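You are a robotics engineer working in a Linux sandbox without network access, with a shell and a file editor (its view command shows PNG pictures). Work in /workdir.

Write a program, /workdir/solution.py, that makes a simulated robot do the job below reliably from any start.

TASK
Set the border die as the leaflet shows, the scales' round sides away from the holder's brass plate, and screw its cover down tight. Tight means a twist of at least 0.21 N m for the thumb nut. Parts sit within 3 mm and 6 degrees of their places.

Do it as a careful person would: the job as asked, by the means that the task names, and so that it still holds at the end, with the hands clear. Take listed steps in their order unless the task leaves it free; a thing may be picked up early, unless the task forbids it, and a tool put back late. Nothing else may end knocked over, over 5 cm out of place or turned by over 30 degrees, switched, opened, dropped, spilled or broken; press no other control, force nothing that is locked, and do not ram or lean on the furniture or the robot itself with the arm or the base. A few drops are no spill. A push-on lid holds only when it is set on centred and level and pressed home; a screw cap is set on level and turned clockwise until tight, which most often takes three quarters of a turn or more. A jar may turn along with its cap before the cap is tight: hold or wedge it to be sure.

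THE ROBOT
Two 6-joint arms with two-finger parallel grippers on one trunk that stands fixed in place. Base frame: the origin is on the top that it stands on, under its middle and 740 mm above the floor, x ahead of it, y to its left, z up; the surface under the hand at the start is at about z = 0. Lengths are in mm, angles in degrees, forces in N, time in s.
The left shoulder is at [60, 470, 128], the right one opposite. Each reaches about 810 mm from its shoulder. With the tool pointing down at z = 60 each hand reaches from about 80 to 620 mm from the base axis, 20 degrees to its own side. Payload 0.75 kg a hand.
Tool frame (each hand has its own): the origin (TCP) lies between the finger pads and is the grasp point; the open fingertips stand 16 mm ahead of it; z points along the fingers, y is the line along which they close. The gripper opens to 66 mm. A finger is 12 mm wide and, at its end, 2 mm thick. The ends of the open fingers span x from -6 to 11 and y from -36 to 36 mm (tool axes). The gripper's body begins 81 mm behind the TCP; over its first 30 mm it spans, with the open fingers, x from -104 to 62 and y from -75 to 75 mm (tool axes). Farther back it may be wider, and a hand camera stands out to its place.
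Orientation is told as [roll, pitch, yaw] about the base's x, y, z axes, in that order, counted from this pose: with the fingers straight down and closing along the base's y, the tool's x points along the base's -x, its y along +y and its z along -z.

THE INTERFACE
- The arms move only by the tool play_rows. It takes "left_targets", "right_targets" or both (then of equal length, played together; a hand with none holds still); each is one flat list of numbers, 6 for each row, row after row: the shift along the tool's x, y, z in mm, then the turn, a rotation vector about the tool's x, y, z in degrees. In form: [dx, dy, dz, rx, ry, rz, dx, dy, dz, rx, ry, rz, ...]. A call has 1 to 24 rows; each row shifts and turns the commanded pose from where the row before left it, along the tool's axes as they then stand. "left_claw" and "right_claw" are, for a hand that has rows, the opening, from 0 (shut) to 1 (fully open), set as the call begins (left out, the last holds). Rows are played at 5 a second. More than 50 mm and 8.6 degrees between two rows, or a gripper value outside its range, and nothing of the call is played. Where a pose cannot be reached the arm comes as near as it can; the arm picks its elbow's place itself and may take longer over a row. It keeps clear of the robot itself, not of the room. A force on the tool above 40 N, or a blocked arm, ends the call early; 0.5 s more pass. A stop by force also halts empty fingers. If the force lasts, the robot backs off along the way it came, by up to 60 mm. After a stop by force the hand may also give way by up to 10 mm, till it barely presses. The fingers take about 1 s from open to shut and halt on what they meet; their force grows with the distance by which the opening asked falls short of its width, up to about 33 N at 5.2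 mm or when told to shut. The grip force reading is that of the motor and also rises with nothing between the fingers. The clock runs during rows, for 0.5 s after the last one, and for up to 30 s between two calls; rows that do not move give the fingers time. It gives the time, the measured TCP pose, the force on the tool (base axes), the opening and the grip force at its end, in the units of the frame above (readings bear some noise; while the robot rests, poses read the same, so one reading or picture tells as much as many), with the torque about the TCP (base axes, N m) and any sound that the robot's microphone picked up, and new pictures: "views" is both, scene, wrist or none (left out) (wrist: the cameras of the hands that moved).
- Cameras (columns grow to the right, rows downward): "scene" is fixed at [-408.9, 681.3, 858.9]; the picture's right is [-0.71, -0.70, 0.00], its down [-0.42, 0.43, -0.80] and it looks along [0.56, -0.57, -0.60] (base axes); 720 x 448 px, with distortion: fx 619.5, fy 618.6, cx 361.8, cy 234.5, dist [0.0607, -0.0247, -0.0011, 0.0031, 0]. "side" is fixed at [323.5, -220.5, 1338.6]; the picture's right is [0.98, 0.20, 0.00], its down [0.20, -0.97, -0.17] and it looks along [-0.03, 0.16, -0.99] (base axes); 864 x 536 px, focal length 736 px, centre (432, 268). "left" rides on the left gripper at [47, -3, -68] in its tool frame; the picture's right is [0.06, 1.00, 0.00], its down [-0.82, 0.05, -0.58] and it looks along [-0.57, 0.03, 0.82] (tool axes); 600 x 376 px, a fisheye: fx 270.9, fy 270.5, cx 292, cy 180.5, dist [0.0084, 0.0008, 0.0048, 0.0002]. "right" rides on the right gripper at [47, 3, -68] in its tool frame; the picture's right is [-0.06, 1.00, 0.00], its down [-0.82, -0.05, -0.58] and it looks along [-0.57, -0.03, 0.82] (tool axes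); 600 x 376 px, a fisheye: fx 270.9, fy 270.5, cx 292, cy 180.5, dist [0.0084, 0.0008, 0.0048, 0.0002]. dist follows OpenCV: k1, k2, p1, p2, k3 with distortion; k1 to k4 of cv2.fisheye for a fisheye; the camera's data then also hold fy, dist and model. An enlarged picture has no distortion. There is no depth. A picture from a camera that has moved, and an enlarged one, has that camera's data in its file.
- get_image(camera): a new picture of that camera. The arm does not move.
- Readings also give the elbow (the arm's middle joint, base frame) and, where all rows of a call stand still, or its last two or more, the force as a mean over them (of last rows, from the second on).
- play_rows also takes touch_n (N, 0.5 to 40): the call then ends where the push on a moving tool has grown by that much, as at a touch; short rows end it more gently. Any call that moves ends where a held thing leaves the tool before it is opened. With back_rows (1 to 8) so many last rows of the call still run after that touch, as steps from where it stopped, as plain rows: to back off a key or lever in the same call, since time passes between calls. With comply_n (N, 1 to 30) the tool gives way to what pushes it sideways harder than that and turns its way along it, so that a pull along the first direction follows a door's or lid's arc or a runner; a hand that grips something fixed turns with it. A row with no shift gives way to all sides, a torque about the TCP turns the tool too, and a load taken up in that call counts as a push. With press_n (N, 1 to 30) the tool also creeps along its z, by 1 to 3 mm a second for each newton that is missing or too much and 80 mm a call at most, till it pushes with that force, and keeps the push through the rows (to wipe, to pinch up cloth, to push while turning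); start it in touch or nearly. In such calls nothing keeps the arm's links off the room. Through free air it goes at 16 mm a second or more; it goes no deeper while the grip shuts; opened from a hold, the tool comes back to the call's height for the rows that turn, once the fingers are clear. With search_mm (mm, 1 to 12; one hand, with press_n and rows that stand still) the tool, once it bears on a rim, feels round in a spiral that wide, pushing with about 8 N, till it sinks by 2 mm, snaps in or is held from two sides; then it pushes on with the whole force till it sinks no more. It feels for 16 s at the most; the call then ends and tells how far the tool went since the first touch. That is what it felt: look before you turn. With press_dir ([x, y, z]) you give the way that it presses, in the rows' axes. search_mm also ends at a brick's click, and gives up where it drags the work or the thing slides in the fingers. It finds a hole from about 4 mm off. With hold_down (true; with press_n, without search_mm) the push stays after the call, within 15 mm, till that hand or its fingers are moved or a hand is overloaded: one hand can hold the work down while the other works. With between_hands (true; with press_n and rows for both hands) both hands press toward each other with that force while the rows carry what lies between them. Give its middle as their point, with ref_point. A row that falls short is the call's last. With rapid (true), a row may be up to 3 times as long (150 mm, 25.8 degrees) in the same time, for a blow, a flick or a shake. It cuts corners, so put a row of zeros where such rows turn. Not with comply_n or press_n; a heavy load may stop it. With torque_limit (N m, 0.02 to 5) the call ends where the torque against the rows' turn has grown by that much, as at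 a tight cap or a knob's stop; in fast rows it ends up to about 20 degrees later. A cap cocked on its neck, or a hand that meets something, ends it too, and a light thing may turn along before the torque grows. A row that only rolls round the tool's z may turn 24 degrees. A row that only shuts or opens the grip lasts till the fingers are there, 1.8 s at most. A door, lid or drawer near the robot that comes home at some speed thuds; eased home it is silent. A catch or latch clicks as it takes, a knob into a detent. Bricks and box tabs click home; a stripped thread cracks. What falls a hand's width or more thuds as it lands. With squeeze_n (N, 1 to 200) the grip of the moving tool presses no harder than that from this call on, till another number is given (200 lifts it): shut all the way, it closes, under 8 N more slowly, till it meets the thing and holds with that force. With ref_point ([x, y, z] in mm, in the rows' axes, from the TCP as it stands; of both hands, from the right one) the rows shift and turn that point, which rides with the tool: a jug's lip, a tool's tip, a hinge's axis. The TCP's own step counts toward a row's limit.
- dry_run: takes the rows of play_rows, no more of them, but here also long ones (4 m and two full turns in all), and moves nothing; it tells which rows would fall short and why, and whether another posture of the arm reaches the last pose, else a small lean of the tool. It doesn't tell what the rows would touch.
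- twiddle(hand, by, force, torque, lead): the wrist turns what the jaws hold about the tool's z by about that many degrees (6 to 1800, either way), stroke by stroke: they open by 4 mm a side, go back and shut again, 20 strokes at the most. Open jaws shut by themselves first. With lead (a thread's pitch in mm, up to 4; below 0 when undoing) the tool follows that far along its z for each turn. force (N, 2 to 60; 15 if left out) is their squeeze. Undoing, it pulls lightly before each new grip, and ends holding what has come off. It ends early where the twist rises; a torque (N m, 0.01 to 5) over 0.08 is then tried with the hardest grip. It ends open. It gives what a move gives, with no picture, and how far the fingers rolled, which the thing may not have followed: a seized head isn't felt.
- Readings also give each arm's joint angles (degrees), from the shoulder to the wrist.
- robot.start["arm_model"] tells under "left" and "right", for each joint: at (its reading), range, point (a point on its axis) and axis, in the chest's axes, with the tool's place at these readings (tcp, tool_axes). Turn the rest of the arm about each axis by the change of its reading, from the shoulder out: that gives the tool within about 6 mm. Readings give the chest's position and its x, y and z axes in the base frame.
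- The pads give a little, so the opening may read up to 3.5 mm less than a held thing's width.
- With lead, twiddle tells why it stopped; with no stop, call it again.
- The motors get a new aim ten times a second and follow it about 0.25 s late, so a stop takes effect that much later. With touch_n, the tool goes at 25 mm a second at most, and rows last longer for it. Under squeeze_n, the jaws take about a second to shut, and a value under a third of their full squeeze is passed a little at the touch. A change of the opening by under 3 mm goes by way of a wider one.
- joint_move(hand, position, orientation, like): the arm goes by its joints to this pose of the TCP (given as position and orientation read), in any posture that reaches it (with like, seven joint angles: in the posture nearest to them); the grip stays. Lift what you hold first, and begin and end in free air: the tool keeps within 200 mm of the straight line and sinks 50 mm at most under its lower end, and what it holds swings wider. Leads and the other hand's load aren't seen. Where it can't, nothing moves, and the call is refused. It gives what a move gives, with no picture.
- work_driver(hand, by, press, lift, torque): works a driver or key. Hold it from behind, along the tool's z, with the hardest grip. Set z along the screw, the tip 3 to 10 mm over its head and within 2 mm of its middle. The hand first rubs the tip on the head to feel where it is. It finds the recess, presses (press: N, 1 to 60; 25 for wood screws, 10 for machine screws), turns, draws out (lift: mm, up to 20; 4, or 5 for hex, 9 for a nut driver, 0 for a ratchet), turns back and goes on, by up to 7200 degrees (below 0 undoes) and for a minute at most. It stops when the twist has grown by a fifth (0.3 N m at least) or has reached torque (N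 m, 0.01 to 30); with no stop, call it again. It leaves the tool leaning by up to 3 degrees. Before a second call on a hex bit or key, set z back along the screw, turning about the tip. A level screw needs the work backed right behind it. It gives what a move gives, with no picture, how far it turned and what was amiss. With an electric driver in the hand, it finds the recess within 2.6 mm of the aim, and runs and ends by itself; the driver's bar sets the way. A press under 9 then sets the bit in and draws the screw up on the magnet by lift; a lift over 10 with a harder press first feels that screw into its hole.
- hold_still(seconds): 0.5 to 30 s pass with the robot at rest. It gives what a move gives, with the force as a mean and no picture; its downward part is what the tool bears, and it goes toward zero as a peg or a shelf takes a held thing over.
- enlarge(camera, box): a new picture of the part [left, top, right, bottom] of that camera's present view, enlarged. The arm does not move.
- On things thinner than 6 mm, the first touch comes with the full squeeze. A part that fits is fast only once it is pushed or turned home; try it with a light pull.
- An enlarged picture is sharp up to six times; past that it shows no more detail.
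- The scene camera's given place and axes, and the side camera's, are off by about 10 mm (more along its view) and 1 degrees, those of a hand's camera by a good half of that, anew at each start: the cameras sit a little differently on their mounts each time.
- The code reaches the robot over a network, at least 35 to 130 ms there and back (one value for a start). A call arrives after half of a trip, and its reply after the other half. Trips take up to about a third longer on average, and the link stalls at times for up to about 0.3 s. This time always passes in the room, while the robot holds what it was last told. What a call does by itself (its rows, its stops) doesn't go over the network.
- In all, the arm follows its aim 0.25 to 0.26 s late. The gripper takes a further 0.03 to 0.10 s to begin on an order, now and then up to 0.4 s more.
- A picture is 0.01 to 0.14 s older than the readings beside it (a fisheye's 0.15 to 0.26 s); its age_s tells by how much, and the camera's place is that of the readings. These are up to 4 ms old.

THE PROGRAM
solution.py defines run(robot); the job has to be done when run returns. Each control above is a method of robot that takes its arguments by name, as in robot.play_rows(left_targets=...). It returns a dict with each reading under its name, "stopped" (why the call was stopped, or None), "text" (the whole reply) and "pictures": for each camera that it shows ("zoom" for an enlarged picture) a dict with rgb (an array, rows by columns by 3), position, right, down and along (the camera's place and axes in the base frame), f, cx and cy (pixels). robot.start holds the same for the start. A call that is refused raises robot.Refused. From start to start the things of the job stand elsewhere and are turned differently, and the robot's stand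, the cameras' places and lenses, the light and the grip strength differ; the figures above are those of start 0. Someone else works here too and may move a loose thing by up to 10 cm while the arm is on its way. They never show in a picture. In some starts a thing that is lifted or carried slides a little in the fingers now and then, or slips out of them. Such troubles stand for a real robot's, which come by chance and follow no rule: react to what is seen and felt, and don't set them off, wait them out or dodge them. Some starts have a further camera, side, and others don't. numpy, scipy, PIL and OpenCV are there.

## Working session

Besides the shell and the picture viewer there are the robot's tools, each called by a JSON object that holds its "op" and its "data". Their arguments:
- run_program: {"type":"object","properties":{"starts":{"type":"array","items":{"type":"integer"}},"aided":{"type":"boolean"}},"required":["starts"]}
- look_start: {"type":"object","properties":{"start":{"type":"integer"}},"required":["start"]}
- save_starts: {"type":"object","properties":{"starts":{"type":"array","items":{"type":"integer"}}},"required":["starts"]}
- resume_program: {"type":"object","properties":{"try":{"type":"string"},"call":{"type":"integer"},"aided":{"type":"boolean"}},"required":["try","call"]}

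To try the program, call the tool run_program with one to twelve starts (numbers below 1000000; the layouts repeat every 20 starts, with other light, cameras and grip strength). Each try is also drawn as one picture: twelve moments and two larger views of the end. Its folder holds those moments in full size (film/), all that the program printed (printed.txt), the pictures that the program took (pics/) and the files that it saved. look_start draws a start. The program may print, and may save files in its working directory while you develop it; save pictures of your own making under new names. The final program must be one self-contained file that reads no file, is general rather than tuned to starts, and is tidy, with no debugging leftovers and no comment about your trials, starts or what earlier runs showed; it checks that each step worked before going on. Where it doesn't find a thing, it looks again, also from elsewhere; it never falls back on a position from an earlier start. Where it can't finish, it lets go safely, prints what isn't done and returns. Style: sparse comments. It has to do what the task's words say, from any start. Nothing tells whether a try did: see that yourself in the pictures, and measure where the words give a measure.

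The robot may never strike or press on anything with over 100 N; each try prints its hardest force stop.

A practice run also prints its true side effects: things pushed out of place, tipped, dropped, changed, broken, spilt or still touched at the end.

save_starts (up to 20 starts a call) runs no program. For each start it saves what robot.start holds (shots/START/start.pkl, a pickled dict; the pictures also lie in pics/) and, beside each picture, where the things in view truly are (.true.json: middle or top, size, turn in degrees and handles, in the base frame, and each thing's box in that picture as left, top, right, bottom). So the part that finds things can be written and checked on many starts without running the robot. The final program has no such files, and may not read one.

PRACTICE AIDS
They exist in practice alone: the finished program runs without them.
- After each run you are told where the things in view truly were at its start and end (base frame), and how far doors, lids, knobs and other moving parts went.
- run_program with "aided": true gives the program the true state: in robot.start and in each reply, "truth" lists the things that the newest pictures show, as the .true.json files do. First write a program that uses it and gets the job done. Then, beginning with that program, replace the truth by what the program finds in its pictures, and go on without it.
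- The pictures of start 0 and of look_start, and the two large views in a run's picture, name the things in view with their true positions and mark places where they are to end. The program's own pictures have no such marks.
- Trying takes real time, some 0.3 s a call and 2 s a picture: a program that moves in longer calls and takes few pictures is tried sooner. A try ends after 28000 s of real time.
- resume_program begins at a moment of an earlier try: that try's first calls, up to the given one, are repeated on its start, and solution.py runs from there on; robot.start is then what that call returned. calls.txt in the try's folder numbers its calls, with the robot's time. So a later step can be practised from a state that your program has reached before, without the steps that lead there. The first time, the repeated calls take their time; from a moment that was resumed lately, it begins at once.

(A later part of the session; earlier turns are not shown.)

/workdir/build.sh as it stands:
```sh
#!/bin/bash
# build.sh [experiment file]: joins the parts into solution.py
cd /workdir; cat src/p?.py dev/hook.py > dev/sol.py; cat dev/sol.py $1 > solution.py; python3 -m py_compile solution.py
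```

{"op": "run_program", "data": {"starts": [123,86,87,88,90,91,92,93,120,121,122,125]}}

```text
start 123: the program ran to its end; ended at 1689 s after 714 calls; force stops 0; side effects: none; picture: runs/030_start123/film.png
truly, at the start (base frame, mm): red scale die middle [240.0, 91.0, 35.0], turned 53.0 degrees; blue ring die middle [314.0, 256.0, 35.0], turned 58.0 degrees; green star die middle [172.0, -134.0, 23.0], turned 166.0 degrees; yellow diamond die middle [240.0, -6.0, 35.0], turned 19.0 degrees; blue ring die middle [149.0, -57.0, 10.0], turned 12.0 degrees; red scale die middle [412.0, 194.0, 35.0], turned -12.0 degrees; slotted cover middle [402.0, 30.0, 25.0], turned -90.0 degrees; thumb nut middle [182.0, 228.0, 13.0], turned -168.0 degrees; thumb nut middle [247.0, -238.0, 25.0], turned 123.0 degrees; die holder middle [294.0, 30.0, 42.0], turned -90.0 degrees; cream work board middle [320.0, 30.0, 10.0], turned -90.0 degrees; tumbler middle [306.0, -332.0, 29.0], turned -90.0 degrees; tumbler middle [225.0, -332.0, 29.0], turned -90.0 degrees; border die leaflet middle [576.0, -49.0, 133.0], turned -88.0 degrees; tumbler middle [306.0, -413.0, 29.0], turned -90.0 degrees; tumbler middle [225.0, -413.0, 29.0], turned -90.0 degrees
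truly, at the end (base frame, mm): red scale die middle [296.0, 96.0, 45.0], turned -90.0 degrees; blue ring die middle [295.0, 70.0, 45.0], turned 89.0 degrees; green star die middle [295.0, 44.0, 45.0], turned 179.0 degrees; yellow diamond die middle [295.0, 18.0, 45.0], turned 180.0 degrees; blue ring die middle [295.0, -8.0, 45.0], turned 0.0 degrees; red scale die middle [295.0, -34.0, 45.0], turned -90.0 degrees; slotted cover middle [295.0, 30.0, 49.0], turned -90.0 degrees; thumb nut middle [294.0, -67.0, 66.0], turned 173.0 degrees; thumb nut middle [296.0, 129.0, 66.0], turned -84.0 degrees; tumbler middle [306.0, -413.0, 29.0], turned -90.0 degrees; tumbler middle [225.0, -413.0, 29.0], turned -90.0 degrees; tumbler middle [306.0, -494.0, 29.0], turned -90.0 degrees; tumbler middle [306.0, -332.0, 29.0], turned -90.0 degrees; tumbler middle [225.0, -494.0, 29.0], turned -90.0 degrees; tumbler middle [225.0, -332.0, 29.0], turned -90.0 degrees; shipping label middle [343.0, -620.0, 75.0], turned -90.0 degrees
The border die is set and both nuts are tight.

start 86: the program ran to its end; ended at 1545 s after 712 calls; force stops 0; side effects: none; picture: runs/030_start86/film.png
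truly, at the start (base frame, mm): red scale die middle [403.0, -180.0, 35.0], turned -68.0 degrees; blue ring die middle [353.0, 76.0, 35.0], turned -176.0 degrees; green star die middle [223.0, -62.0, 35.0], turned 51.0 degrees; yellow diamond die middle [165.0, 159.0, 23.0], turned -156.0 degrees; blue ring die middle [156.0, 94.0, 10.0], turned 96.0 degrees; red scale die middle [211.0, 181.0, 35.0], turned 172.0 degrees; slotted cover middle [402.0, 30.0, 25.0], turned -90.0 degrees; thumb nut middle [351.0, 270.0, 25.0], turned -56.0 degrees; thumb nut middle [243.0, -226.0, 25.0], turned 76.0 degrees; die holder middle [294.0, 30.0, 42.0], turned -90.0 degrees; cream work board middle [320.0, 30.0, 10.0], turned -90.0 degrees; tumbler middle [306.0, -332.0, 29.0], turned -90.0 degrees; tumbler middle [306.0, -413.0, 29.0], turned -90.0 degrees; border die leaflet middle [578.0, 50.0, 133.0], turned -91.0 degrees; tumbler middle [225.0, -332.0, 29.0], turned -90.0 degrees; tumbler middle [306.0, -494.0, 29.0], turned -90.0 degrees
truly, at the end (base frame, mm): red scale die middle [295.0, -34.0, 45.0], turned -90.0 degrees; blue ring die middle [295.0, 69.0, 45.0], turned -90.0 degrees; green star die middle [295.0, 43.0, 45.0], turned 90.0 degrees; yellow diamond die middle [295.0, 17.0, 45.0], turned -90.0 degrees; blue ring die middle [295.0, -8.0, 45.0], turned 89.0 degrees; red scale die middle [295.0, 95.0, 45.0], turned -90.0 degrees; slotted cover middle [295.0, 31.0, 48.0], turned -90.0 degrees; thumb nut middle [295.0, 129.0, 66.0], turned 6.0 degrees; thumb nut middle [294.0, -67.0, 66.0], turned -53.0 degrees; tumbler middle [306.0, -413.0, 29.0], turned -90.0 degrees; tumbler middle [225.0, -413.0, 29.0], turned -90.0 degrees; tumbler middle [306.0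, -494.0, 29.0], turned -90.0 degrees; tumbler middle [225.0, -494.0, 29.0], turned -90.0 degrees; tumbler middle [306.0, -332.0, 29.0], turned -90.0 degrees; tumbler middle [225.0, -332.0, 29.0], turned -90.0 degrees; shipping label middle [343.0, -620.0, 75.0], turned -90.0 degrees
The border die is set and both nuts are tight.

start 87: the program ran to its end; ended at 1077 s after 525 calls; force stops 0; side effects: none; picture: runs/030_start87/film.png
truly, at the start (base frame, mm): red scale die middle [171.0, 29.0, 23.0], turned -114.0 degrees; blue ring die middle [176.0, 131.0, 23.0], turned 84.0 degrees; green star die middle [211.0, -206.0, 35.0], turned -125.0 degrees; yellow diamond die middle [220.0, 235.0, 35.0], turned -33.0 degrees; blue ring die middle [353.0, -201.0, 35.0], turned -22.0 degrees; red scale die middle [183.0, -17.0, 23.0], turned -139.0 degrees; slotted cover middle [402.0, 30.0, 25.0], turned -90.0 degrees; thumb nut middle [168.0, 235.0, 13.0], turned -51.0 degrees; thumb nut middle [178.0, -105.0, 13.0], turned 74.0 degrees; tumbler middle [306.0, -332.0, 29.0], turned -90.0 degrees; die holder middle [294.0, 30.0, 42.0], turned -90.0 degrees; cream work board middle [320.0, 30.0, 10.0], turned -90.0 degrees; tumbler middle [306.0, -413.0, 29.0], turned -90.0 degrees; tumbler middle [225.0, -332.0, 29.0], turned -90.0 degrees; tumbler middle [225.0, -413.0, 29.0], turned -90.0 degrees; tumbler middle [306.0, -494.0, 29.0], turned -90.0 degrees
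truly, at the end (base frame, mm): red scale die middle [296.0, 95.0, 45.0], turned -90.0 degrees; blue ring die middle [295.0, 69.0, 45.0], turned 180.0 degrees; green star die middle [295.0, 44.0, 45.0], turned -91.0 degrees; yellow diamond die middle [295.0, 17.0, 45.0], turned -1.0 degrees; blue ring die middle [295.0, -9.0, 45.0], turned 0.0 degrees; red scale die middle [294.0, -34.0, 45.0], turned -91.0 degrees; slotted cover middle [296.0, 29.0, 49.0], turned -90.0 degrees; thumb nut middle [296.0, 128.0, 66.0], turned 112.0 degrees; thumb nut middle [294.0, -68.0, 66.0], turned -129.0 degrees; tumbler middle [306.0, -413.0, 29.0], turned -90.0 degrees; tumbler middle [306.0, -494.0, 29.0], turned -90.0 degrees; tumbler middle [225.0, -413.0, 29.0], turned -90.0 degrees; tumbler middle [306.0, -332.0, 29.0], turned -90.0 degrees; tumbler middle [225.0, -494.0, 29.0], turned -90.0 degrees; tumbler middle [225.0, -332.0, 29.0], turned -90.0 degrees; shipping label middle [343.0, -620.0, 75.0], turned -90.0 degrees
The border die is set and both nuts are tight.

start 88: the program ran to its end; ended at 1035 s after 487 calls; force stops 0; side effects: none; picture: runs/030_start88/film.png
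truly, at the start (base frame, mm): red scale die middle [397.0, -304.0, 10.0], turned 99.0 degrees; blue ring die middle [168.0, 35.0, 23.0], turned 144.0 degrees; green star die middle [440.0, -265.0, 23.0], turned -1.0 degrees; yellow diamond die middle [183.0, 87.0, 23.0], turned 131.0 degrees; blue ring die middle [240.0, -20.0, 35.0], turned 31.0 degrees; red scale die middle [223.0, 81.0, 35.0], turned 105.0 degrees; slotted cover middle [402.0, 30.0, 25.0], turned -90.0 degrees; thumb nut middle [247.0, 184.0, 25.0], turned -137.0 degrees; thumb nut middle [376.0, -146.0, 25.0], turned -126.0 degrees; die holder middle [294.0, 30.0, 42.0], turned -90.0 degrees; cream work board middle [320.0, 30.0, 10.0], turned -90.0 degrees; tumbler middle [306.0, -332.0, 29.0], turned -90.0 degrees; tumbler middle [225.0, -332.0, 29.0], turned -90.0 degrees; tumbler middle [306.0, -413.0, 29.0], turned -90.0 degrees; tumbler middle [225.0, -413.0, 29.0], turned -90.0 degrees; border die leaflet middle [584.0, 57.0, 133.0], turned -87.0 degrees
truly, at the end (base frame, mm): red scale die middle [295.0, -34.0, 45.0], turned -90.0 degrees; blue ring die middle [295.0, -8.0, 45.0], turned 180.0 degrees; green star die middle [295.0, 44.0, 45.0], turned 0.0 degrees; yellow diamond die middle [295.0, 18.0, 45.0], turned 180.0 degrees; blue ring die middle [296.0, 69.0, 45.0], turned 90.0 degrees; red scale die middle [296.0, 95.0, 45.0], turned -90.0 degrees; slotted cover middle [296.0, 30.0, 48.0], turned 90.0 degrees; thumb nut middle [296.0, 129.0, 66.0], turned -77.0 degrees; thumb nut middle [295.0, -67.0, 66.0], turned 96.0 degrees; tumbler middle [306.0, -413.0, 29.0], turned -90.0 degrees; tumbler middle [225.0, -413.0, 29.0], turned -90.0 degrees; tumbler middle [306.0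, -494.0, 29.0], turned -90.0 degrees; tumbler middle [306.0, -332.0, 29.0], turned -90.0 degrees; tumbler middle [225.0, -494.0, 29.0], turned -90.0 degrees; tumbler middle [225.0, -332.0, 29.0], turned -90.0 degrees; shipping label middle [343.0, -620.0, 75.0], turned -90.0 degrees
The border die is set and both nuts are tight.

start 90: the program ran to its end; ended at 1089 s after 512 calls; force stops 0; side effects: none; picture: runs/030_start90/film.png
truly, at the start (base frame, mm): red scale die middle [474.0, -268.0, 23.0], turned 18.0 degrees; blue ring die middle [296.0, 219.0, 35.0], turned -45.0 degrees; green star die middle [380.0, -292.0, 10.0], turned 83.0 degrees; yellow diamond die middle [205.0, 49.0, 35.0], turned -167.0 degrees; blue ring die middle [307.0, -163.0, 35.0], turned -43.0 degrees; red scale die middle [181.0, 192.0, 23.0], turned 151.0 degrees; slotted cover middle [402.0, 30.0, 25.0], turned -90.0 degrees; thumb nut middle [168.0, 244.0, 13.0], turned 156.0 degrees; thumb nut middle [181.0, -70.0, 13.0], turned -89.0 degrees; die holder middle [294.0, 30.0, 42.0], turned -90.0 degrees; cream work board middle [320.0, 30.0, 10.0], turned -90.0 degrees; border die leaflet middle [569.0, 55.0, 133.0], turned -93.0 degrees; tumbler middle [306.0, -332.0, 29.0], turned -90.0 degrees; tumbler middle [225.0, -332.0, 29.0], turned -90.0 degrees; tumbler middle [306.0, -413.0, 29.0], turned -90.0 degrees; tumbler middle [225.0, -413.0, 29.0], turned -90.0 degrees
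truly, at the end (base frame, mm): red scale die middle [294.0, -34.0, 45.0], turned -90.0 degrees; blue ring die middle [295.0, 69.0, 45.0], turned 0.0 degrees; green star die middle [295.0, 43.0, 45.0], turned 180.0 degrees; yellow diamond die middle [295.0, 18.0, 45.0], turned -90.0 degrees; blue ring die middle [295.0, -8.0, 45.0], turned 0.0 degrees; red scale die middle [295.0, 95.0, 45.0], turned -91.0 degrees; slotted cover middle [295.0, 30.0, 48.0], turned -90.0 degrees; thumb nut middle [295.0, 129.0, 66.0], turned 91.0 degrees; thumb nut middle [294.0, -67.0, 66.0], turned 121.0 degrees; tumbler middle [306.0, -413.0, 29.0], turned -90.0 degrees; tumbler middle [225.0, -413.0, 29.0], turned -90.0 degrees; tumbler middle [306.0, -494.0, 29.0], turned -90.0 degrees; tumbler middle [306.0, -332.0, 29.0], turned -90.0 degrees; tumbler middle [225.0, -494.0, 29.0], turned -90.0 degrees; tumbler middle [225.0, -332.0, 29.0], turned -90.0 degrees; shipping label middle [343.0, -620.0, 75.0], turned -90.0 degrees
The border die is set and both nuts are tight.

start 91: the program ran to its end; ended at 1102 s after 518 calls; force stops 0; side effects: none; picture: runs/030_start91/film.png
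truly, at the start (base frame, mm): red scale die middle [243.0, -57.0, 35.0], turned -20.0 degrees; blue ring die middle [427.0, 272.0, 35.0], turned -25.0 degrees; green star die middle [470.0, -238.0, 10.0], turned 171.0 degrees; yellow diamond die middle [154.0, 138.0, 23.0], turned -165.0 degrees; blue ring die middle [369.0, -296.0, 23.0], turned 61.0 degrees; red scale die middle [209.0, 130.0, 35.0], turned 2.0 degrees; slotted cover middle [402.0, 30.0, 25.0], turned -90.0 degrees; thumb nut middle [156.0, 195.0, 13.0], turned 146.0 degrees; thumb nut middle [181.0, -35.0, 13.0], turned 15.0 degrees; die holder middle [294.0, 30.0, 42.0], turned -90.0 degrees; cream work board middle [320.0, 30.0, 10.0], turned -90.0 degrees; border die leaflet middle [584.0, -5.0, 133.0], turned -92.0 degrees; tumbler middle [306.0, -332.0, 29.0], turned -90.0 degrees; tumbler middle [225.0, -332.0, 29.0], turned -90.0 degrees; tumbler middle [306.0, -413.0, 29.0], turned -90.0 degrees; tumbler middle [225.0, -413.0, 29.0], turned -90.0 degrees
truly, at the end (base frame, mm): red scale die middle [295.0, -34.0, 45.0], turned -90.0 degrees; blue ring die middle [296.0, 69.0, 45.0], turned 0.0 degrees; green star die middle [295.0, 43.0, 45.0], turned 0.0 degrees; yellow diamond die middle [295.0, 17.0, 45.0], turned -90.0 degrees; blue ring die middle [295.0, -8.0, 45.0], turned 90.0 degrees; red scale die middle [296.0, 95.0, 45.0], turned -90.0 degrees; slotted cover middle [296.0, 30.0, 48.0], turned -90.0 degrees; thumb nut middle [296.0, 129.0, 66.0], turned -133.0 degrees; thumb nut middle [294.0, -67.0, 66.0], turned -119.0 degrees; tumbler middle [306.0, -413.0, 29.0], turned -90.0 degrees; tumbler middle [225.0, -413.0, 29.0], turned -90.0 degrees; tumbler middle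 [306.0, -494.0, 29.0], turned -90.0 degrees; tumbler middle [306.0, -332.0, 29.0], turned -90.0 degrees; tumbler middle [225.0, -494.0, 29.0], turned -90.0 degrees; tumbler middle [225.0, -332.0, 29.0], turned -90.0 degrees; shipping label middle [343.0, -620.0, 75.0], turned -90.0 degrees
The border die is set and both nuts are tight.

start 92: the program ran to its end; ended at 1367 s after 617 calls; force stops 0; side effects: none; picture: runs/030_start92/film.png
truly, at the start (base frame, mm): red scale die middle [169.0, -50.0, 10.0], turned -180.0 degrees; blue ring die middle [149.0, 4.0, 10.0], turned -172.0 degrees; green star die middle [244.0, -173.0, 35.0], turned -29.0 degrees; yellow diamond die middle [185.0, 233.0, 23.0], turned -14.0 degrees; blue ring die middle [387.0, -152.0, 35.0], turned 124.0 degrees; red scale die middle [150.0, 289.0, 10.0], turned -85.0 degrees; slotted cover middle [402.0, 30.0, 25.0], turned -90.0 degrees; thumb nut middle [291.0, 214.0, 25.0], turned -46.0 degrees; thumb nut middle [270.0, -119.0, 25.0], turned 119.0 degrees; die holder middle [294.0, 30.0, 42.0], turned -90.0 degrees; cream work board middle [320.0, 30.0, 10.0], turned -90.0 degrees; border die leaflet middle [562.0, -39.0, 133.0], turned -92.0 degrees; tumbler middle [306.0, -332.0, 29.0], turned -90.0 degrees; tumbler middle [225.0, -332.0, 29.0], turned -90.0 degrees; tumbler middle [306.0, -413.0, 29.0], turned -90.0 degrees; tumbler middle [225.0, -413.0, 29.0], turned -90.0 degrees
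truly, at the end (base frame, mm): red scale die middle [295.0, 95.0, 45.0], turned -90.0 degrees; blue ring die middle [295.0, 69.0, 45.0], turned 180.0 degrees; green star die middle [295.0, 43.0, 45.0], turned 0.0 degrees; yellow diamond die middle [295.0, 17.0, 45.0], turned -1.0 degrees; blue ring die middle [295.0, -8.0, 45.0], turned 180.0 degrees; red scale die middle [294.0, -35.0, 45.0], turned -90.0 degrees; slotted cover middle [295.0, 30.0, 49.0], turned -90.0 degrees; thumb nut middle [295.0, 128.0, 66.0], turned 127.0 degrees; thumb nut middle [294.0, -68.0, 66.0], turned -83.0 degrees; tumbler middle [306.0, -413.0, 29.0], turned -90.0 degrees; tumbler middle [225.0, -413.0, 29.0], turned -90.0 degrees; tumbler middle [306.0, -494.0, 29.0], turned -90.0 degrees; tumbler middle [306.0, -332.0, 29.0], turned -90.0 degrees; tumbler middle [225.0, -494.0, 29.0], turned -90.0 degrees; tumbler middle [225.0, -332.0, 29.0], turned -90.0 degrees; shipping label middle [343.0, -620.0, 75.0], turned -90.0 degrees
The border die is set and both nuts are tight.

start 93: the program ran to its end; ended at 1821 s after 766 calls; force stops 0; side effects: none; picture: runs/030_start93/film.png
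truly, at the start (base frame, mm): red scale die middle [424.0, -237.0, 35.0], turned 39.0 degrees; blue ring die middle [436.0, 255.0, 35.0], turned -109.0 degrees; green star die middle [176.0, -142.0, 23.0], turned -7.0 degrees; yellow diamond die middle [206.0, 244.0, 35.0], turned -115.0 degrees; blue ring die middle [353.0, -31.0, 35.0], turned 103.0 degrees; red scale die middle [187.0, 33.0, 23.0], turned 4.0 degrees; slotted cover middle [402.0, 30.0, 25.0], turned -90.0 degrees; thumb nut middle [338.0, 214.0, 25.0], turned -11.0 degrees; thumb nut middle [233.0, -60.0, 25.0], turned 23.0 degrees; die holder middle [294.0, 30.0, 42.0], turned -90.0 degrees; cream work board middle [320.0, 30.0, 10.0], turned -90.0 degrees; border die leaflet middle [584.0, 22.0, 133.0], turned -87.0 degrees; tumbler middle [306.0, -332.0, 29.0], turned -90.0 degrees; tumbler middle [225.0, -332.0, 29.0], turned -90.0 degrees; tumbler middle [306.0, -413.0, 29.0], turned -90.0 degrees; tumbler middle [225.0, -413.0, 29.0], turned -90.0 degrees
truly, at the end (base frame, mm): red scale die middle [294.0, -35.0, 45.0], turned -90.0 degrees; blue ring die middle [295.0, -10.0, 45.0], turned -90.0 degrees; green star die middle [295.0, 43.0, 45.0], turned 0.0 degrees; yellow diamond die middle [295.0, 16.0, 45.0], turned 180.0 degrees; blue ring die middle [295.0, 68.0, 45.0], turned 180.0 degrees; red scale die middle [295.0, 95.0, 45.0], turned -90.0 degrees; slotted cover middle [294.0, 30.0, 52.0], turned -91.0 degrees; thumb nut middle [295.0, 128.0, 65.0], turned 175.0 degrees; thumb nut middle [294.0, -68.0, 75.0], turned -26.0 degrees; tumbler middle [306.0, -413.0, 29.0], turned -90.0 degrees; tumbler middle [306.0, -494.0, 29.0], turned -90.0 degrees; tumbler middle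 [306.0, -332.0, 29.0], turned -90.0 degrees; tumbler middle [225.0, -413.0, 29.0], turned -90.0 degrees; tumbler middle [225.0, -494.0, 29.0], turned -90.0 degrees; tumbler middle [225.0, -332.0, 29.0], turned -90.0 degrees; shipping label middle [343.0, -620.0, 75.0], turned -90.0 degrees
Stopped: a nut did not go down its stud. Not done: running the nuts down, tightening the nuts, the last check.

start 120: the program ran to its end; ended at 1125 s after 500 calls; force stops 0; side effects: none; picture: runs/030_start120/film.png
truly, at the start (base frame, mm): red scale die middle [186.0, 26.0, 23.0], turned -72.0 degrees; blue ring die middle [269.0, -124.0, 35.0], turned 119.0 degrees; green star die middle [462.0, -205.0, 20.0], turned -91.0 degrees; yellow diamond die middle [296.0, 211.0, 35.0], turned 150.0 degrees; blue ring die middle [243.0, 120.0, 35.0], turned 4.0 degrees; red scale die middle [407.0, 181.0, 35.0], turned 7.0 degrees; slotted cover middle [402.0, 30.0, 25.0], turned -90.0 degrees; thumb nut middle [190.0, 115.0, 13.0], turned 112.0 degrees; thumb nut middle [398.0, -293.0, 13.0], turned -54.0 degrees; tumbler middle [306.0, -332.0, 29.0], turned -90.0 degrees; die holder middle [294.0, 30.0, 42.0], turned -90.0 degrees; cream work board middle [320.0, 30.0, 10.0], turned -90.0 degrees; tumbler middle [306.0, -413.0, 29.0], turned -90.0 degrees; tumbler middle [225.0, -332.0, 29.0], turned -90.0 degrees; tumbler middle [225.0, -413.0, 29.0], turned -90.0 degrees; border die leaflet middle [576.0, 2.0, 133.0], turned -92.0 degrees
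truly, at the end (base frame, mm): red scale die middle [296.0, 96.0, 45.0], turned -90.0 degrees; blue ring die middle [295.0, -8.0, 45.0], turned 180.0 degrees; green star die middle [296.0, 44.0, 45.0], turned -90.0 degrees; yellow diamond die middle [296.0, 18.0, 45.0], turned 179.0 degrees; blue ring die middle [296.0, 70.0, 45.0], turned 90.0 degrees; red scale die middle [295.0, -34.0, 45.0], turned -90.0 degrees; slotted cover middle [296.0, 30.0, 49.0], turned -90.0 degrees; thumb nut middle [296.0, 129.0, 66.0], turned -54.0 degrees; thumb nut middle [295.0, -67.0, 66.0], turned 133.0 degrees; tumbler middle [306.0, -413.0, 29.0], turned -90.0 degrees; tumbler middle [225.0, -413.0, 29.0], turned -90.0 degrees; tumbler middle [306.0, -494.0, 29.0], turned -90.0 degrees; tumbler middle [306.0, -332.0, 29.0], turned -90.0 degrees; tumbler middle [225.0, -494.0, 29.0], turned -90.0 degrees; tumbler middle [225.0, -332.0, 29.0], turned -90.0 degrees; shipping label middle [343.0, -620.0, 75.0], turned -90.0 degrees
The border die is set and both nuts are tight.

start 121: the program ran to its end; ended at 1524 s after 644 calls; force stops 1, the hardest at 40 N; side effects: none; picture: runs/030_start121/film.png
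truly, at the start (base frame, mm): red scale die middle [409.0, -186.0, 35.0], turned -35.0 degrees; blue ring die middle [235.0, 105.0, 35.0], turned -129.0 degrees; green star die middle [462.0, -138.0, 17.0], turned -4.0 degrees; yellow diamond die middle [356.0, -45.0, 35.0], turned -68.0 degrees; blue ring die middle [167.0, -68.0, 10.0], turned -91.0 degrees; red scale die middle [317.0, 274.0, 35.0], turned 48.0 degrees; slotted cover middle [402.0, 30.0, 25.0], turned -90.0 degrees; thumb nut middle [416.0, 234.0, 25.0], turned -164.0 degrees; thumb nut middle [230.0, -88.0, 25.0], turned 70.0 degrees; tumbler middle [306.0, -332.0, 29.0], turned -90.0 degrees; die holder middle [294.0, 30.0, 42.0], turned -90.0 degrees; tumbler middle [225.0, -332.0, 29.0], turned -90.0 degrees; cream work board middle [320.0, 30.0, 10.0], turned -90.0 degrees; tumbler middle [306.0, -413.0, 29.0], turned -90.0 degrees; tumbler middle [225.0, -413.0, 29.0], turned -90.0 degrees; tumbler middle [306.0, -494.0, 29.0], turned -90.0 degrees
truly, at the end (base frame, mm): red scale die middle [295.0, -35.0, 45.0], turned -90.0 degrees; blue ring die middle [295.0, 69.0, 45.0], turned -90.0 degrees; green star die middle [295.0, 43.0, 45.0], turned 0.0 degrees; yellow diamond die middle [295.0, 17.0, 45.0], turned 0.0 degrees; blue ring die middle [295.0, -8.0, 45.0], turned 0.0 degrees; red scale die middle [295.0, 95.0, 45.0], turned -90.0 degrees; slotted cover middle [296.0, 29.0, 48.0], turned -90.0 degrees; thumb nut middle [295.0, 128.0, 66.0], turned -125.0 degrees; thumb nut middle [294.0, -68.0, 66.0], turned -64.0 degrees; tumbler middle [306.0, -413.0, 29.0], turned -90.0 degrees; tumbler middle [225.0, -413.0, 29.0], turned -90.0 degrees; tumbler middle [306.0, -494.0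, 29.0], turned -90.0 degrees; tumbler middle [306.0, -332.0, 29.0], turned -90.0 degrees; tumbler middle [225.0, -494.0, 29.0], turned -90.0 degrees; tumbler middle [225.0, -332.0, 29.0], turned -90.0 degrees; shipping label middle [343.0, -620.0, 75.0], turned -90.0 degrees
The border die is set and both nuts are tight.

start 122: the program ran to its end; ended at 1257 s after 562 calls; force stops 0; side effects: none; picture: runs/030_start122/film.png
truly, at the start (base frame, mm): red scale die middle [183.0, 46.0, 23.0], turned -75.0 degrees; blue ring die middle [156.0, -149.0, 10.0], turned -108.0 degrees; green star die middle [314.0, -374.0, 23.0], turned -146.0 degrees; yellow diamond die middle [214.0, 126.0, 35.0], turned 70.0 degrees; blue ring die middle [295.0, -290.0, 35.0], turned -44.0 degrees; red scale die middle [439.0, 107.0, 35.0], turned 71.0 degrees; slotted cover middle [402.0, -70.0, 25.0], turned -90.0 degrees; thumb nut middle [323.0, 104.0, 25.0], turned 125.0 degrees; thumb nut middle [186.0, -296.0, 14.0], turned 7.0 degrees; tumbler middle [306.0, -432.0, 29.0], turned -90.0 degrees; unfinished tray middle [375.0, 425.0, 21.0], turned -150.0 degrees; tumbler middle [225.0, -432.0, 29.0], turned -90.0 degrees; tumbler middle [306.0, -513.0, 29.0], turned -90.0 degrees; tumbler middle [225.0, -513.0, 29.0], turned -90.0 degrees; tumbler middle [306.0, -594.0, 29.0], turned -90.0 degrees; tumbler middle [225.0, -594.0, 29.0], turned -90.0 degrees
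truly, at the end (base frame, mm): red scale die middle [296.0, -3.0, 45.0], turned -90.0 degrees; blue ring die middle [296.0, -29.0, 45.0], turned -90.0 degrees; green star die middle [295.0, -55.0, 45.0], turned 180.0 degrees; yellow diamond die middle [295.0, -81.0, 45.0], turned 90.0 degrees; blue ring die middle [295.0, -108.0, 45.0], turned 0.0 degrees; red scale die middle [295.0, -133.0, 45.0], turned -90.0 degrees; slotted cover middle [296.0, -68.0, 49.0], turned -90.0 degrees; thumb nut middle [295.0, 29.0, 66.0], turned -82.0 degrees; thumb nut middle [295.0, -167.0, 66.0], turned -11.0 degrees; tumbler middle [306.0, -432.0, 29.0], turned -90.0 degrees; tumbler middle [225.0, -432.0, 29.0], turned -90.0 degrees; tumbler middle [306.0, -513.0, 29.0], turned -90.0 degrees; tumbler middle [225.0, -513.0, 29.0], turned -90.0 degrees; unfinished tray middle [375.0, 425.0, 21.0], turned -150.0 degrees; tumbler middle [306.0, -594.0, 29.0], turned -90.0 degrees; tumbler middle [225.0, -594.0, 29.0], turned -90.0 degrees
The border die is set and both nuts are tight.

start 125: the program ran to its end; ended at 1295 s after 627 calls; force stops 0; side effects: none; picture: runs/030_start125/film.png
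truly, at the start (base frame, mm): red scale die middle [376.0, -266.0, 23.0], turned 64.0 degrees; blue ring die middle [156.0, -103.0, 10.0], turned 0.0 degrees; green star die middle [162.0, 11.0, 23.0], turned 97.0 degrees; yellow diamond die middle [180.0, 166.0, 23.0], turned -50.0 degrees; blue ring die middle [283.0, -280.0, 23.0], turned -134.0 degrees; red scale die middle [222.0, 110.0, 35.0], turned -132.0 degrees; slotted cover middle [402.0, 30.0, 25.0], turned -90.0 degrees; thumb nut middle [416.0, 252.0, 25.0], turned 178.0 degrees; thumb nut middle [263.0, -147.0, 25.0], turned 30.0 degrees; die holder middle [294.0, 30.0, 42.0], turned -90.0 degrees; cream work board middle [320.0, 30.0, 10.0], turned -90.0 degrees; tumbler middle [306.0, -332.0, 29.0], turned -90.0 degrees; tumbler middle [306.0, -413.0, 29.0], turned -90.0 degrees; tumbler middle [225.0, -332.0, 29.0], turned -90.0 degrees; tumbler middle [225.0, -413.0, 29.0], turned -90.0 degrees; border die leaflet middle [572.0, 32.0, 133.0], turned -95.0 degrees
truly, at the end (base frame, mm): red scale die middle [295.0, -35.0, 45.0], turned -90.0 degrees; blue ring die middle [296.0, 69.0, 45.0], turned 0.0 degrees; green star die middle [296.0, 43.0, 45.0], turned 179.0 degrees; yellow diamond die middle [296.0, 17.0, 45.0], turned 0.0 degrees; blue ring die middle [295.0, -8.0, 45.0], turned 179.0 degrees; red scale die middle [296.0, 95.0, 45.0], turned -90.0 degrees; slotted cover middle [296.0, 29.0, 48.0], turned -90.0 degrees; thumb nut middle [296.0, 128.0, 66.0], turned 25.0 degrees; thumb nut middle [294.0, -68.0, 66.0], turned -98.0 degrees; tumbler middle [306.0, -413.0, 29.0], turned -90.0 degrees; tumbler middle [306.0, -494.0, 29.0], turned -90.0 degrees; tumbler middle [225.0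, -413.0, 29.0], turned -90.0 degrees; tumbler middle [306.0, -332.0, 29.0], turned -90.0 degrees; tumbler middle [225.0, -494.0, 29.0], turned -90.0 degrees; tumbler middle [225.0, -332.0, 29.0], turned -90.0 degrees; shipping label middle [343.0, -620.0, 75.0], turned -90.0 degrees
The border die is set and both nuts are tight.
```

```bash
cd /workdir; ls runs/030_start93 | head; ls runs/030_start93/pics | wc -l; ls runs/030_start93/pics | tail -3; sed -n '1,4p' runs/030_start93/calls.txt | cut -c1-250; grep -n "torque_limit" runs/030_start93/calls.txt | cut -c1-60 | awk '{printf "%s ",$1}'; echo; sed -n '330,336p' runs/030_start93/calls.txt | cut -c1-250
```

```text
calls.txt
film
film.png
pics
printed.txt
solution.py
352
793_zoom.png
829_zoom.json
829_zoom.png
1 0.8 s joint_move
2 5.7 s play_rows
3 6.5 s joint_move
4 8.7 s play_rows

330 741.9 s play_rows
331 742.0 s enlarge
332 745.4 s play_rows
333 750.1 s play_rows
334 750.2 s enlarge
335 753.2 s play_rows
336 753.3 s enlarge
```

View /workdir/runs/030_start93/film.png

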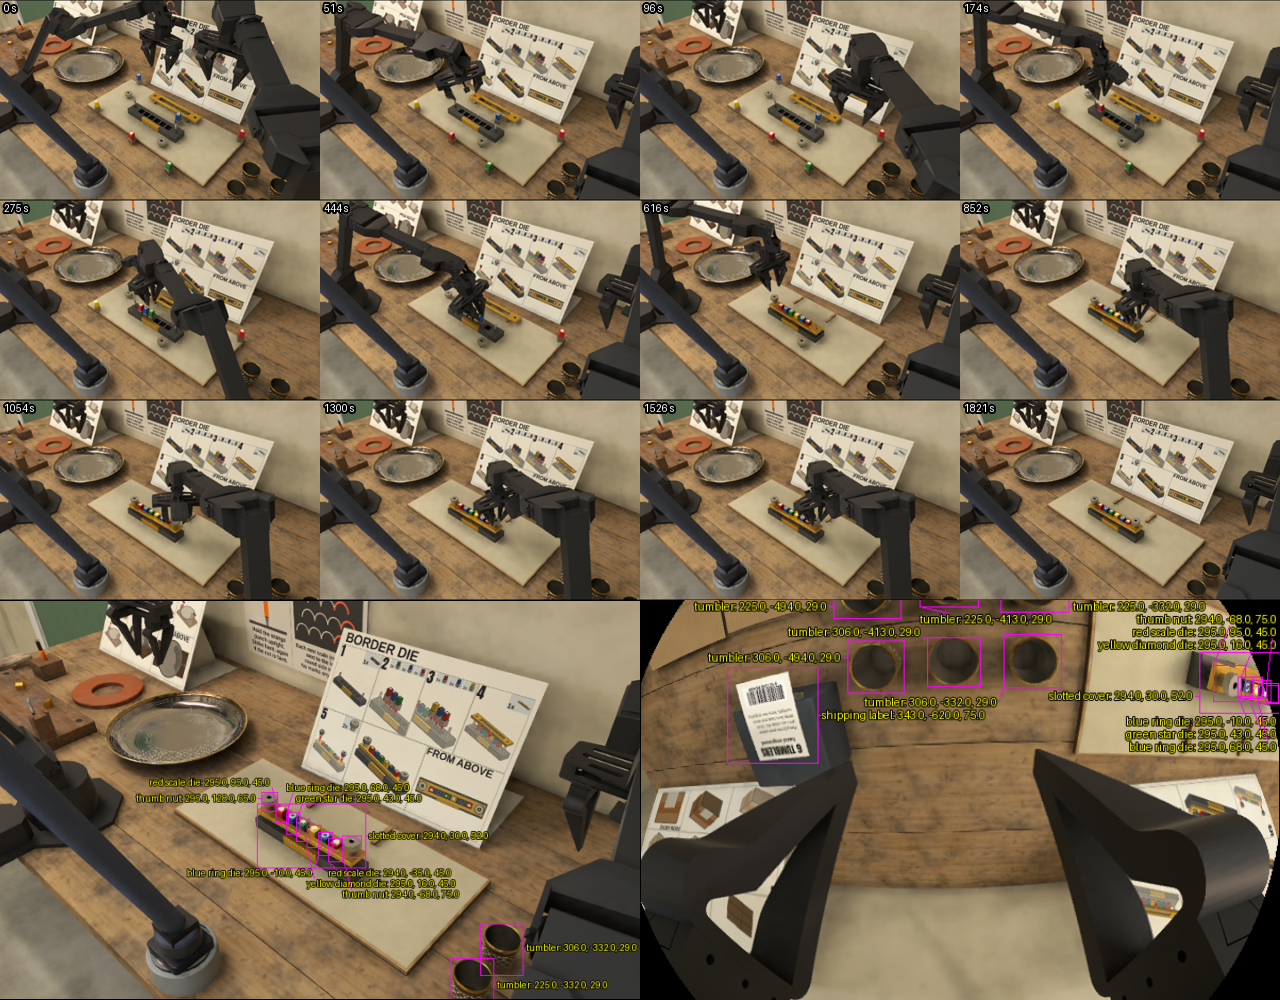

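```bash
cd /workdir && awk '$2>540 && $2<900 {printf "%s:%d%s ", $1,$2,($4=="enlarge"?"E":($4=="joint_move"?"J":""))}' runs/030_start93/calls.txt; echo; ls runs/030_start93/pics/*.png | sed 's/.*\///; s/_zoom.png//' | tr '\n' ' '; cat runs/030_start93/pics/793_zoom.json
```

```text
246:542 247:544 248:546 249:546E 250:548 251:551 252:551E 253:552J 254:556 255:556E 256:560 257:562 258:563 259:566 260:569 261:574 262:575 263:578 264:578E 265:583 266:583E 267:586 268:587 269:590 270:592 271:592E 272:594 273:597 274:597E 275:601 276:601E 277:601E 278:603 279:606 280:609 281:611 282:613 283:615 284:615E 285:616E 286:619 287:622 288:622 289:624 290:625 291:632 292:633 293:637 294:638 295:645 296:646 297:650 298:652 299:654 300:655 301:663 302:664 303:667 304:669 305:676 306:677 307:681 308:683 309:684 310:686 311:688 312:694 313:695 314:699 315:700 316:708 317:709 318:712 319:718 320:723 321:723E 322:724 323:727 324:731 325:731E 326:735 327:735E 328:738 329:738E 330:741 331:742E 332:745 333:750 334:750E 335:753 336:753E 337:756 338:756E 339:759 340:760E 341:766 342:770 343:770E 344:773 345:775 346:776 347:778 348:780 349:781 350:789 351:790 352:794 353:795 354:797 355:800 356:801 357:802J 358:805 359:809 360:809E 361:814 362:819 363:819E 364:822 365:824 366:827 367:827E 368:828 369:831 370:831E 371:837 372:839 373:839E 374:839E 375:841 376:843 377:845 378:848 379:851 380:852 381:855 382:855E 383:856E 384:858 385:861 386:865 387:866 388:872 389:874 390:877 391:878 392:884 393:886 394:889 395:891 396:896 397:898 
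000_left.png 000_right.png 000_scene.png 000_side.png 021 022 025 028 030 033 035 039 041 043 046 048 051 053 056 058 061 063 067 070 072 075 078 084 087 090 091 101 105 112 115 117 118 130 133 138 142 144 145 158 162 168 176 178 180 182 186 188 190 192 197 200 203 208 209 218 220 222 227 230 233 235 236 245 249 257 260 263 264 275 277 281 290 294 297 306 309 314 317 319 320 328 329 368 372 374 376 378 381 383 385 387 391 409 412 416 419 422 423 432 433 469 473 475 477 479 482 484 486 488 492 518 522 524 526 528 531 533 535 537 541 571 575 577 579 581 584 586 588 590 594 619 623 625 627 629 632 634 636 638 641 667 671 673 675 677 681 683 685 687 690 718 722 724 726 728 731 733 735 737 740 770 774 776 778 781 784 786 788 790 793 829 {"position": [288.0, -26.2, 203.4], "right": [0.9993, -0.0219, -0.0323], "down": [0.0003, -0.8242, 0.5662], "along": [-0.039, -0.5658, -0.8237], "f": 269.5, "cx": 281.0, "cy": 453.6, "age_s": 0.155}
```

```bash
cd /workdir && python3 - <<'EOF'
import cv2,numpy as np
ims=[]
for n in (306,309,314,317,319,320,328,329,368,372,422,423,432,433,469,518):
    im=cv2.imread('runs/030_start93/pics/%03d_zoom.png'%n); im=cv2.resize(im,(330,330),interpolation=cv2.INTER_AREA); cv2.putText(im,str(n),(4,18),0,.6,(0,255,255),2); ims.append(im)
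cv2.imwrite('v/s.png',np.vstack([np.hstack(ims[i:i+4]) for i in range(0,16,4)]))
EOF
```

```text
(no output)
```

View /workdir/v/s.png

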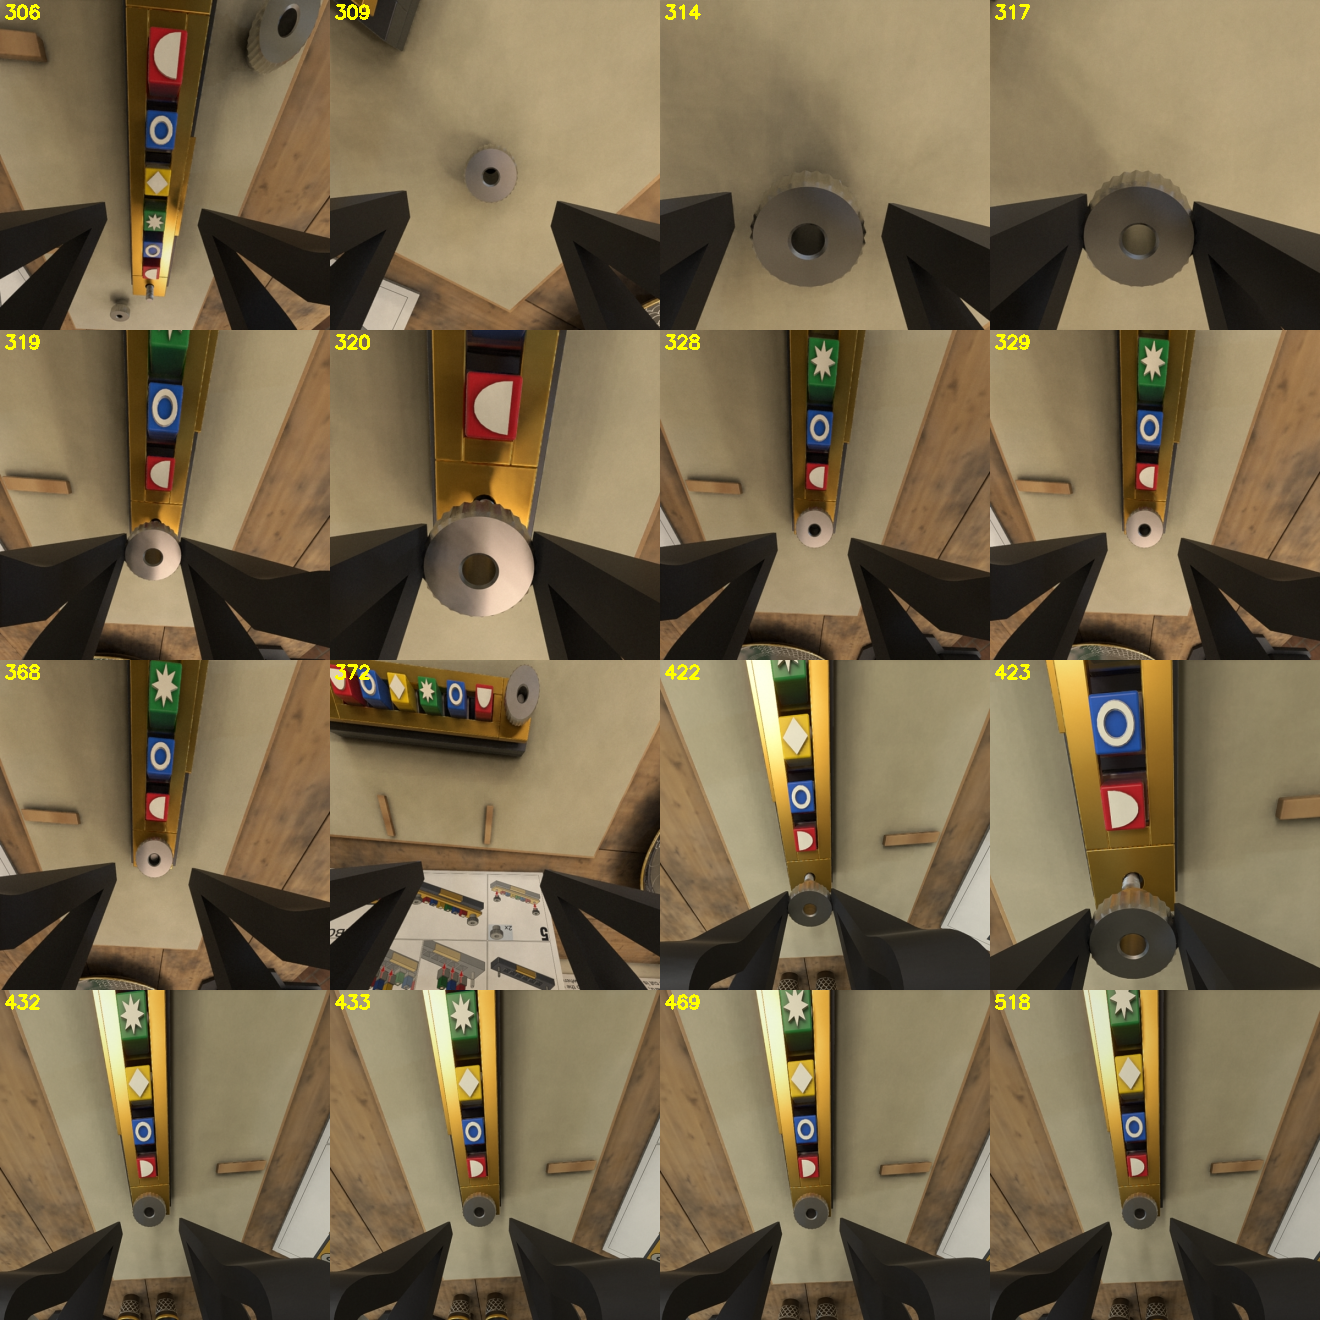

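```bash
cd /workdir && grep -l "did not go down" runs/02[4-9]*/log.txt; for f in runs/02[4-9]*/log.txt; do grep -v "settle\|\[pic\|track\|  go \|holder" $f | awk '/stroke/{s=1;next} s&&/SITS nut/{print} {s=0}'; done | tr -d '[]' | awk '{print $3,$6}' > /tmp/h.txt; python3 -c "
import numpy as np; h=np.loadtxt('/tmp/h.txt'); print(len(h),np.percentile(h[:,1],[0,5,25,50,75,95,100]),np.percentile(h[:,0],[0,5,50])); print(np.sort(h[:,1])[-8:])"; ./build.sh
```

```text
82 [-0.93   -0.5095 -0.2275  0.1     0.47    1.265   1.72  ] [0.76   0.8205 0.885 ]
[0.85 0.91 1.17 1.27 1.28 1.53 1.58 1.72]
```

{"op": "run_program", "data": {"starts": [93,121], "aided": true}}

```text
start 93: the program ran to its end; ended at 1169 s after 556 calls; force stops 0; side effects: none; picture: runs/031_start93/film.png
truly, at the start (base frame, mm): red scale die middle [424.0, -237.0, 35.0], turned 39.0 degrees; blue ring die middle [436.0, 255.0, 35.0], turned -109.0 degrees; green star die middle [176.0, -142.0, 23.0], turned -7.0 degrees; yellow diamond die middle [206.0, 244.0, 35.0], turned -115.0 degrees; blue ring die middle [353.0, -31.0, 35.0], turned 103.0 degrees; red scale die middle [187.0, 33.0, 23.0], turned 4.0 degrees; slotted cover middle [402.0, 30.0, 25.0], turned -90.0 degrees; thumb nut middle [338.0, 214.0, 25.0], turned -11.0 degrees; thumb nut middle [233.0, -60.0, 25.0], turned 23.0 degrees; die holder middle [294.0, 30.0, 42.0], turned -90.0 degrees; cream work board middle [320.0, 30.0, 10.0], turned -90.0 degrees; border die leaflet middle [584.0, 22.0, 133.0], turned -87.0 degrees; tumbler middle [306.0, -332.0, 29.0], turned -90.0 degrees; tumbler middle [225.0, -332.0, 29.0], turned -90.0 degrees; tumbler middle [306.0, -413.0, 29.0], turned -90.0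 degrees; tumbler middle [225.0, -413.0, 29.0], turned -90.0 degrees
truly, at the end (base frame, mm): red scale die middle [294.0, -35.0, 45.0], turned -90.0 degrees; blue ring die middle [294.0, -9.0, 45.0], turned -90.0 degrees; green star die middle [295.0, 43.0, 45.0], turned 0.0 degrees; yellow diamond die middle [295.0, 17.0, 45.0], turned -90.0 degrees; blue ring die middle [295.0, 69.0, 45.0], turned 180.0 degrees; red scale die middle [295.0, 95.0, 45.0], turned -90.0 degrees; slotted cover middle [295.0, 31.0, 48.0], turned -90.0 degrees; thumb nut middle [295.0, 128.0, 66.0], turned 45.0 degrees; thumb nut middle [294.0, -68.0, 66.0], turned -107.0 degrees; tumbler middle [306.0, -413.0, 29.0], turned -90.0 degrees; tumbler middle [225.0, -413.0, 29.0], turned -90.0 degrees; tumbler middle [306.0, -494.0, 29.0], turned -90.0 degrees; tumbler middle [306.0, -332.0, 29.0], turned -90.0 degrees; tumbler middle [225.0, -494.0, 29.0], turned -90.0 degrees; tumbler middle [225.0, -332.0, 29.0], turned -90.0 degrees; shipping label middle [343.0, -620.0, 75.0], turned -90.0 degrees
The border die is set and both nuts are tight.

start 121: the program ran to its end; ended at 1532 s after 649 calls; force stops 0; side effects: none; picture: runs/031_start121/film.png
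truly, at the start (base frame, mm): red scale die middle [409.0, -186.0, 35.0], turned -35.0 degrees; blue ring die middle [235.0, 105.0, 35.0], turned -129.0 degrees; green star die middle [462.0, -138.0, 17.0], turned -4.0 degrees; yellow diamond die middle [356.0, -45.0, 35.0], turned -68.0 degrees; blue ring die middle [167.0, -68.0, 10.0], turned -91.0 degrees; red scale die middle [317.0, 274.0, 35.0], turned 48.0 degrees; slotted cover middle [402.0, 30.0, 25.0], turned -90.0 degrees; thumb nut middle [416.0, 234.0, 25.0], turned -164.0 degrees; thumb nut middle [230.0, -88.0, 25.0], turned 70.0 degrees; tumbler middle [306.0, -332.0, 29.0], turned -90.0 degrees; die holder middle [294.0, 30.0, 42.0], turned -90.0 degrees; tumbler middle [225.0, -332.0, 29.0], turned -90.0 degrees; cream work board middle [320.0, 30.0, 10.0], turned -90.0 degrees; tumbler middle [306.0, -413.0, 29.0], turned -90.0 degrees; tumbler middle [225.0, -413.0, 29.0], turned -90.0 degrees; tumbler middle [306.0, -494.0, 29.0], turned -90.0 degrees
truly, at the end (base frame, mm): red scale die middle [295.0, -35.0, 45.0], turned -90.0 degrees; blue ring die middle [296.0, 68.0, 45.0], turned -90.0 degrees; green star die middle [296.0, 42.0, 45.0], turned 180.0 degrees; yellow diamond die middle [296.0, 16.0, 45.0], turned 0.0 degrees; blue ring die middle [296.0, -9.0, 45.0], turned 0.0 degrees; red scale die middle [296.0, 95.0, 45.0], turned -90.0 degrees; slotted cover middle [296.0, 30.0, 48.0], turned -90.0 degrees; thumb nut middle [296.0, 128.0, 66.0], turned -158.0 degrees; thumb nut middle [295.0, -68.0, 66.0], turned -95.0 degrees; tumbler middle [306.0, -413.0, 29.0], turned -90.0 degrees; tumbler middle [225.0, -413.0, 29.0], turned -90.0 degrees; tumbler middle [306.0,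 -494.0, 29.0], turned -90.0 degrees; tumbler middle [306.0, -332.0, 29.0], turned -90.0 degrees; tumbler middle [225.0, -494.0, 29.0], turned -90.0 degrees; tumbler middle [225.0, -332.0, 29.0], turned -90.0 degrees; shipping label middle [343.0, -620.0, 75.0], turned -90.0 degrees
The border die is set and both nuts are tight.
```

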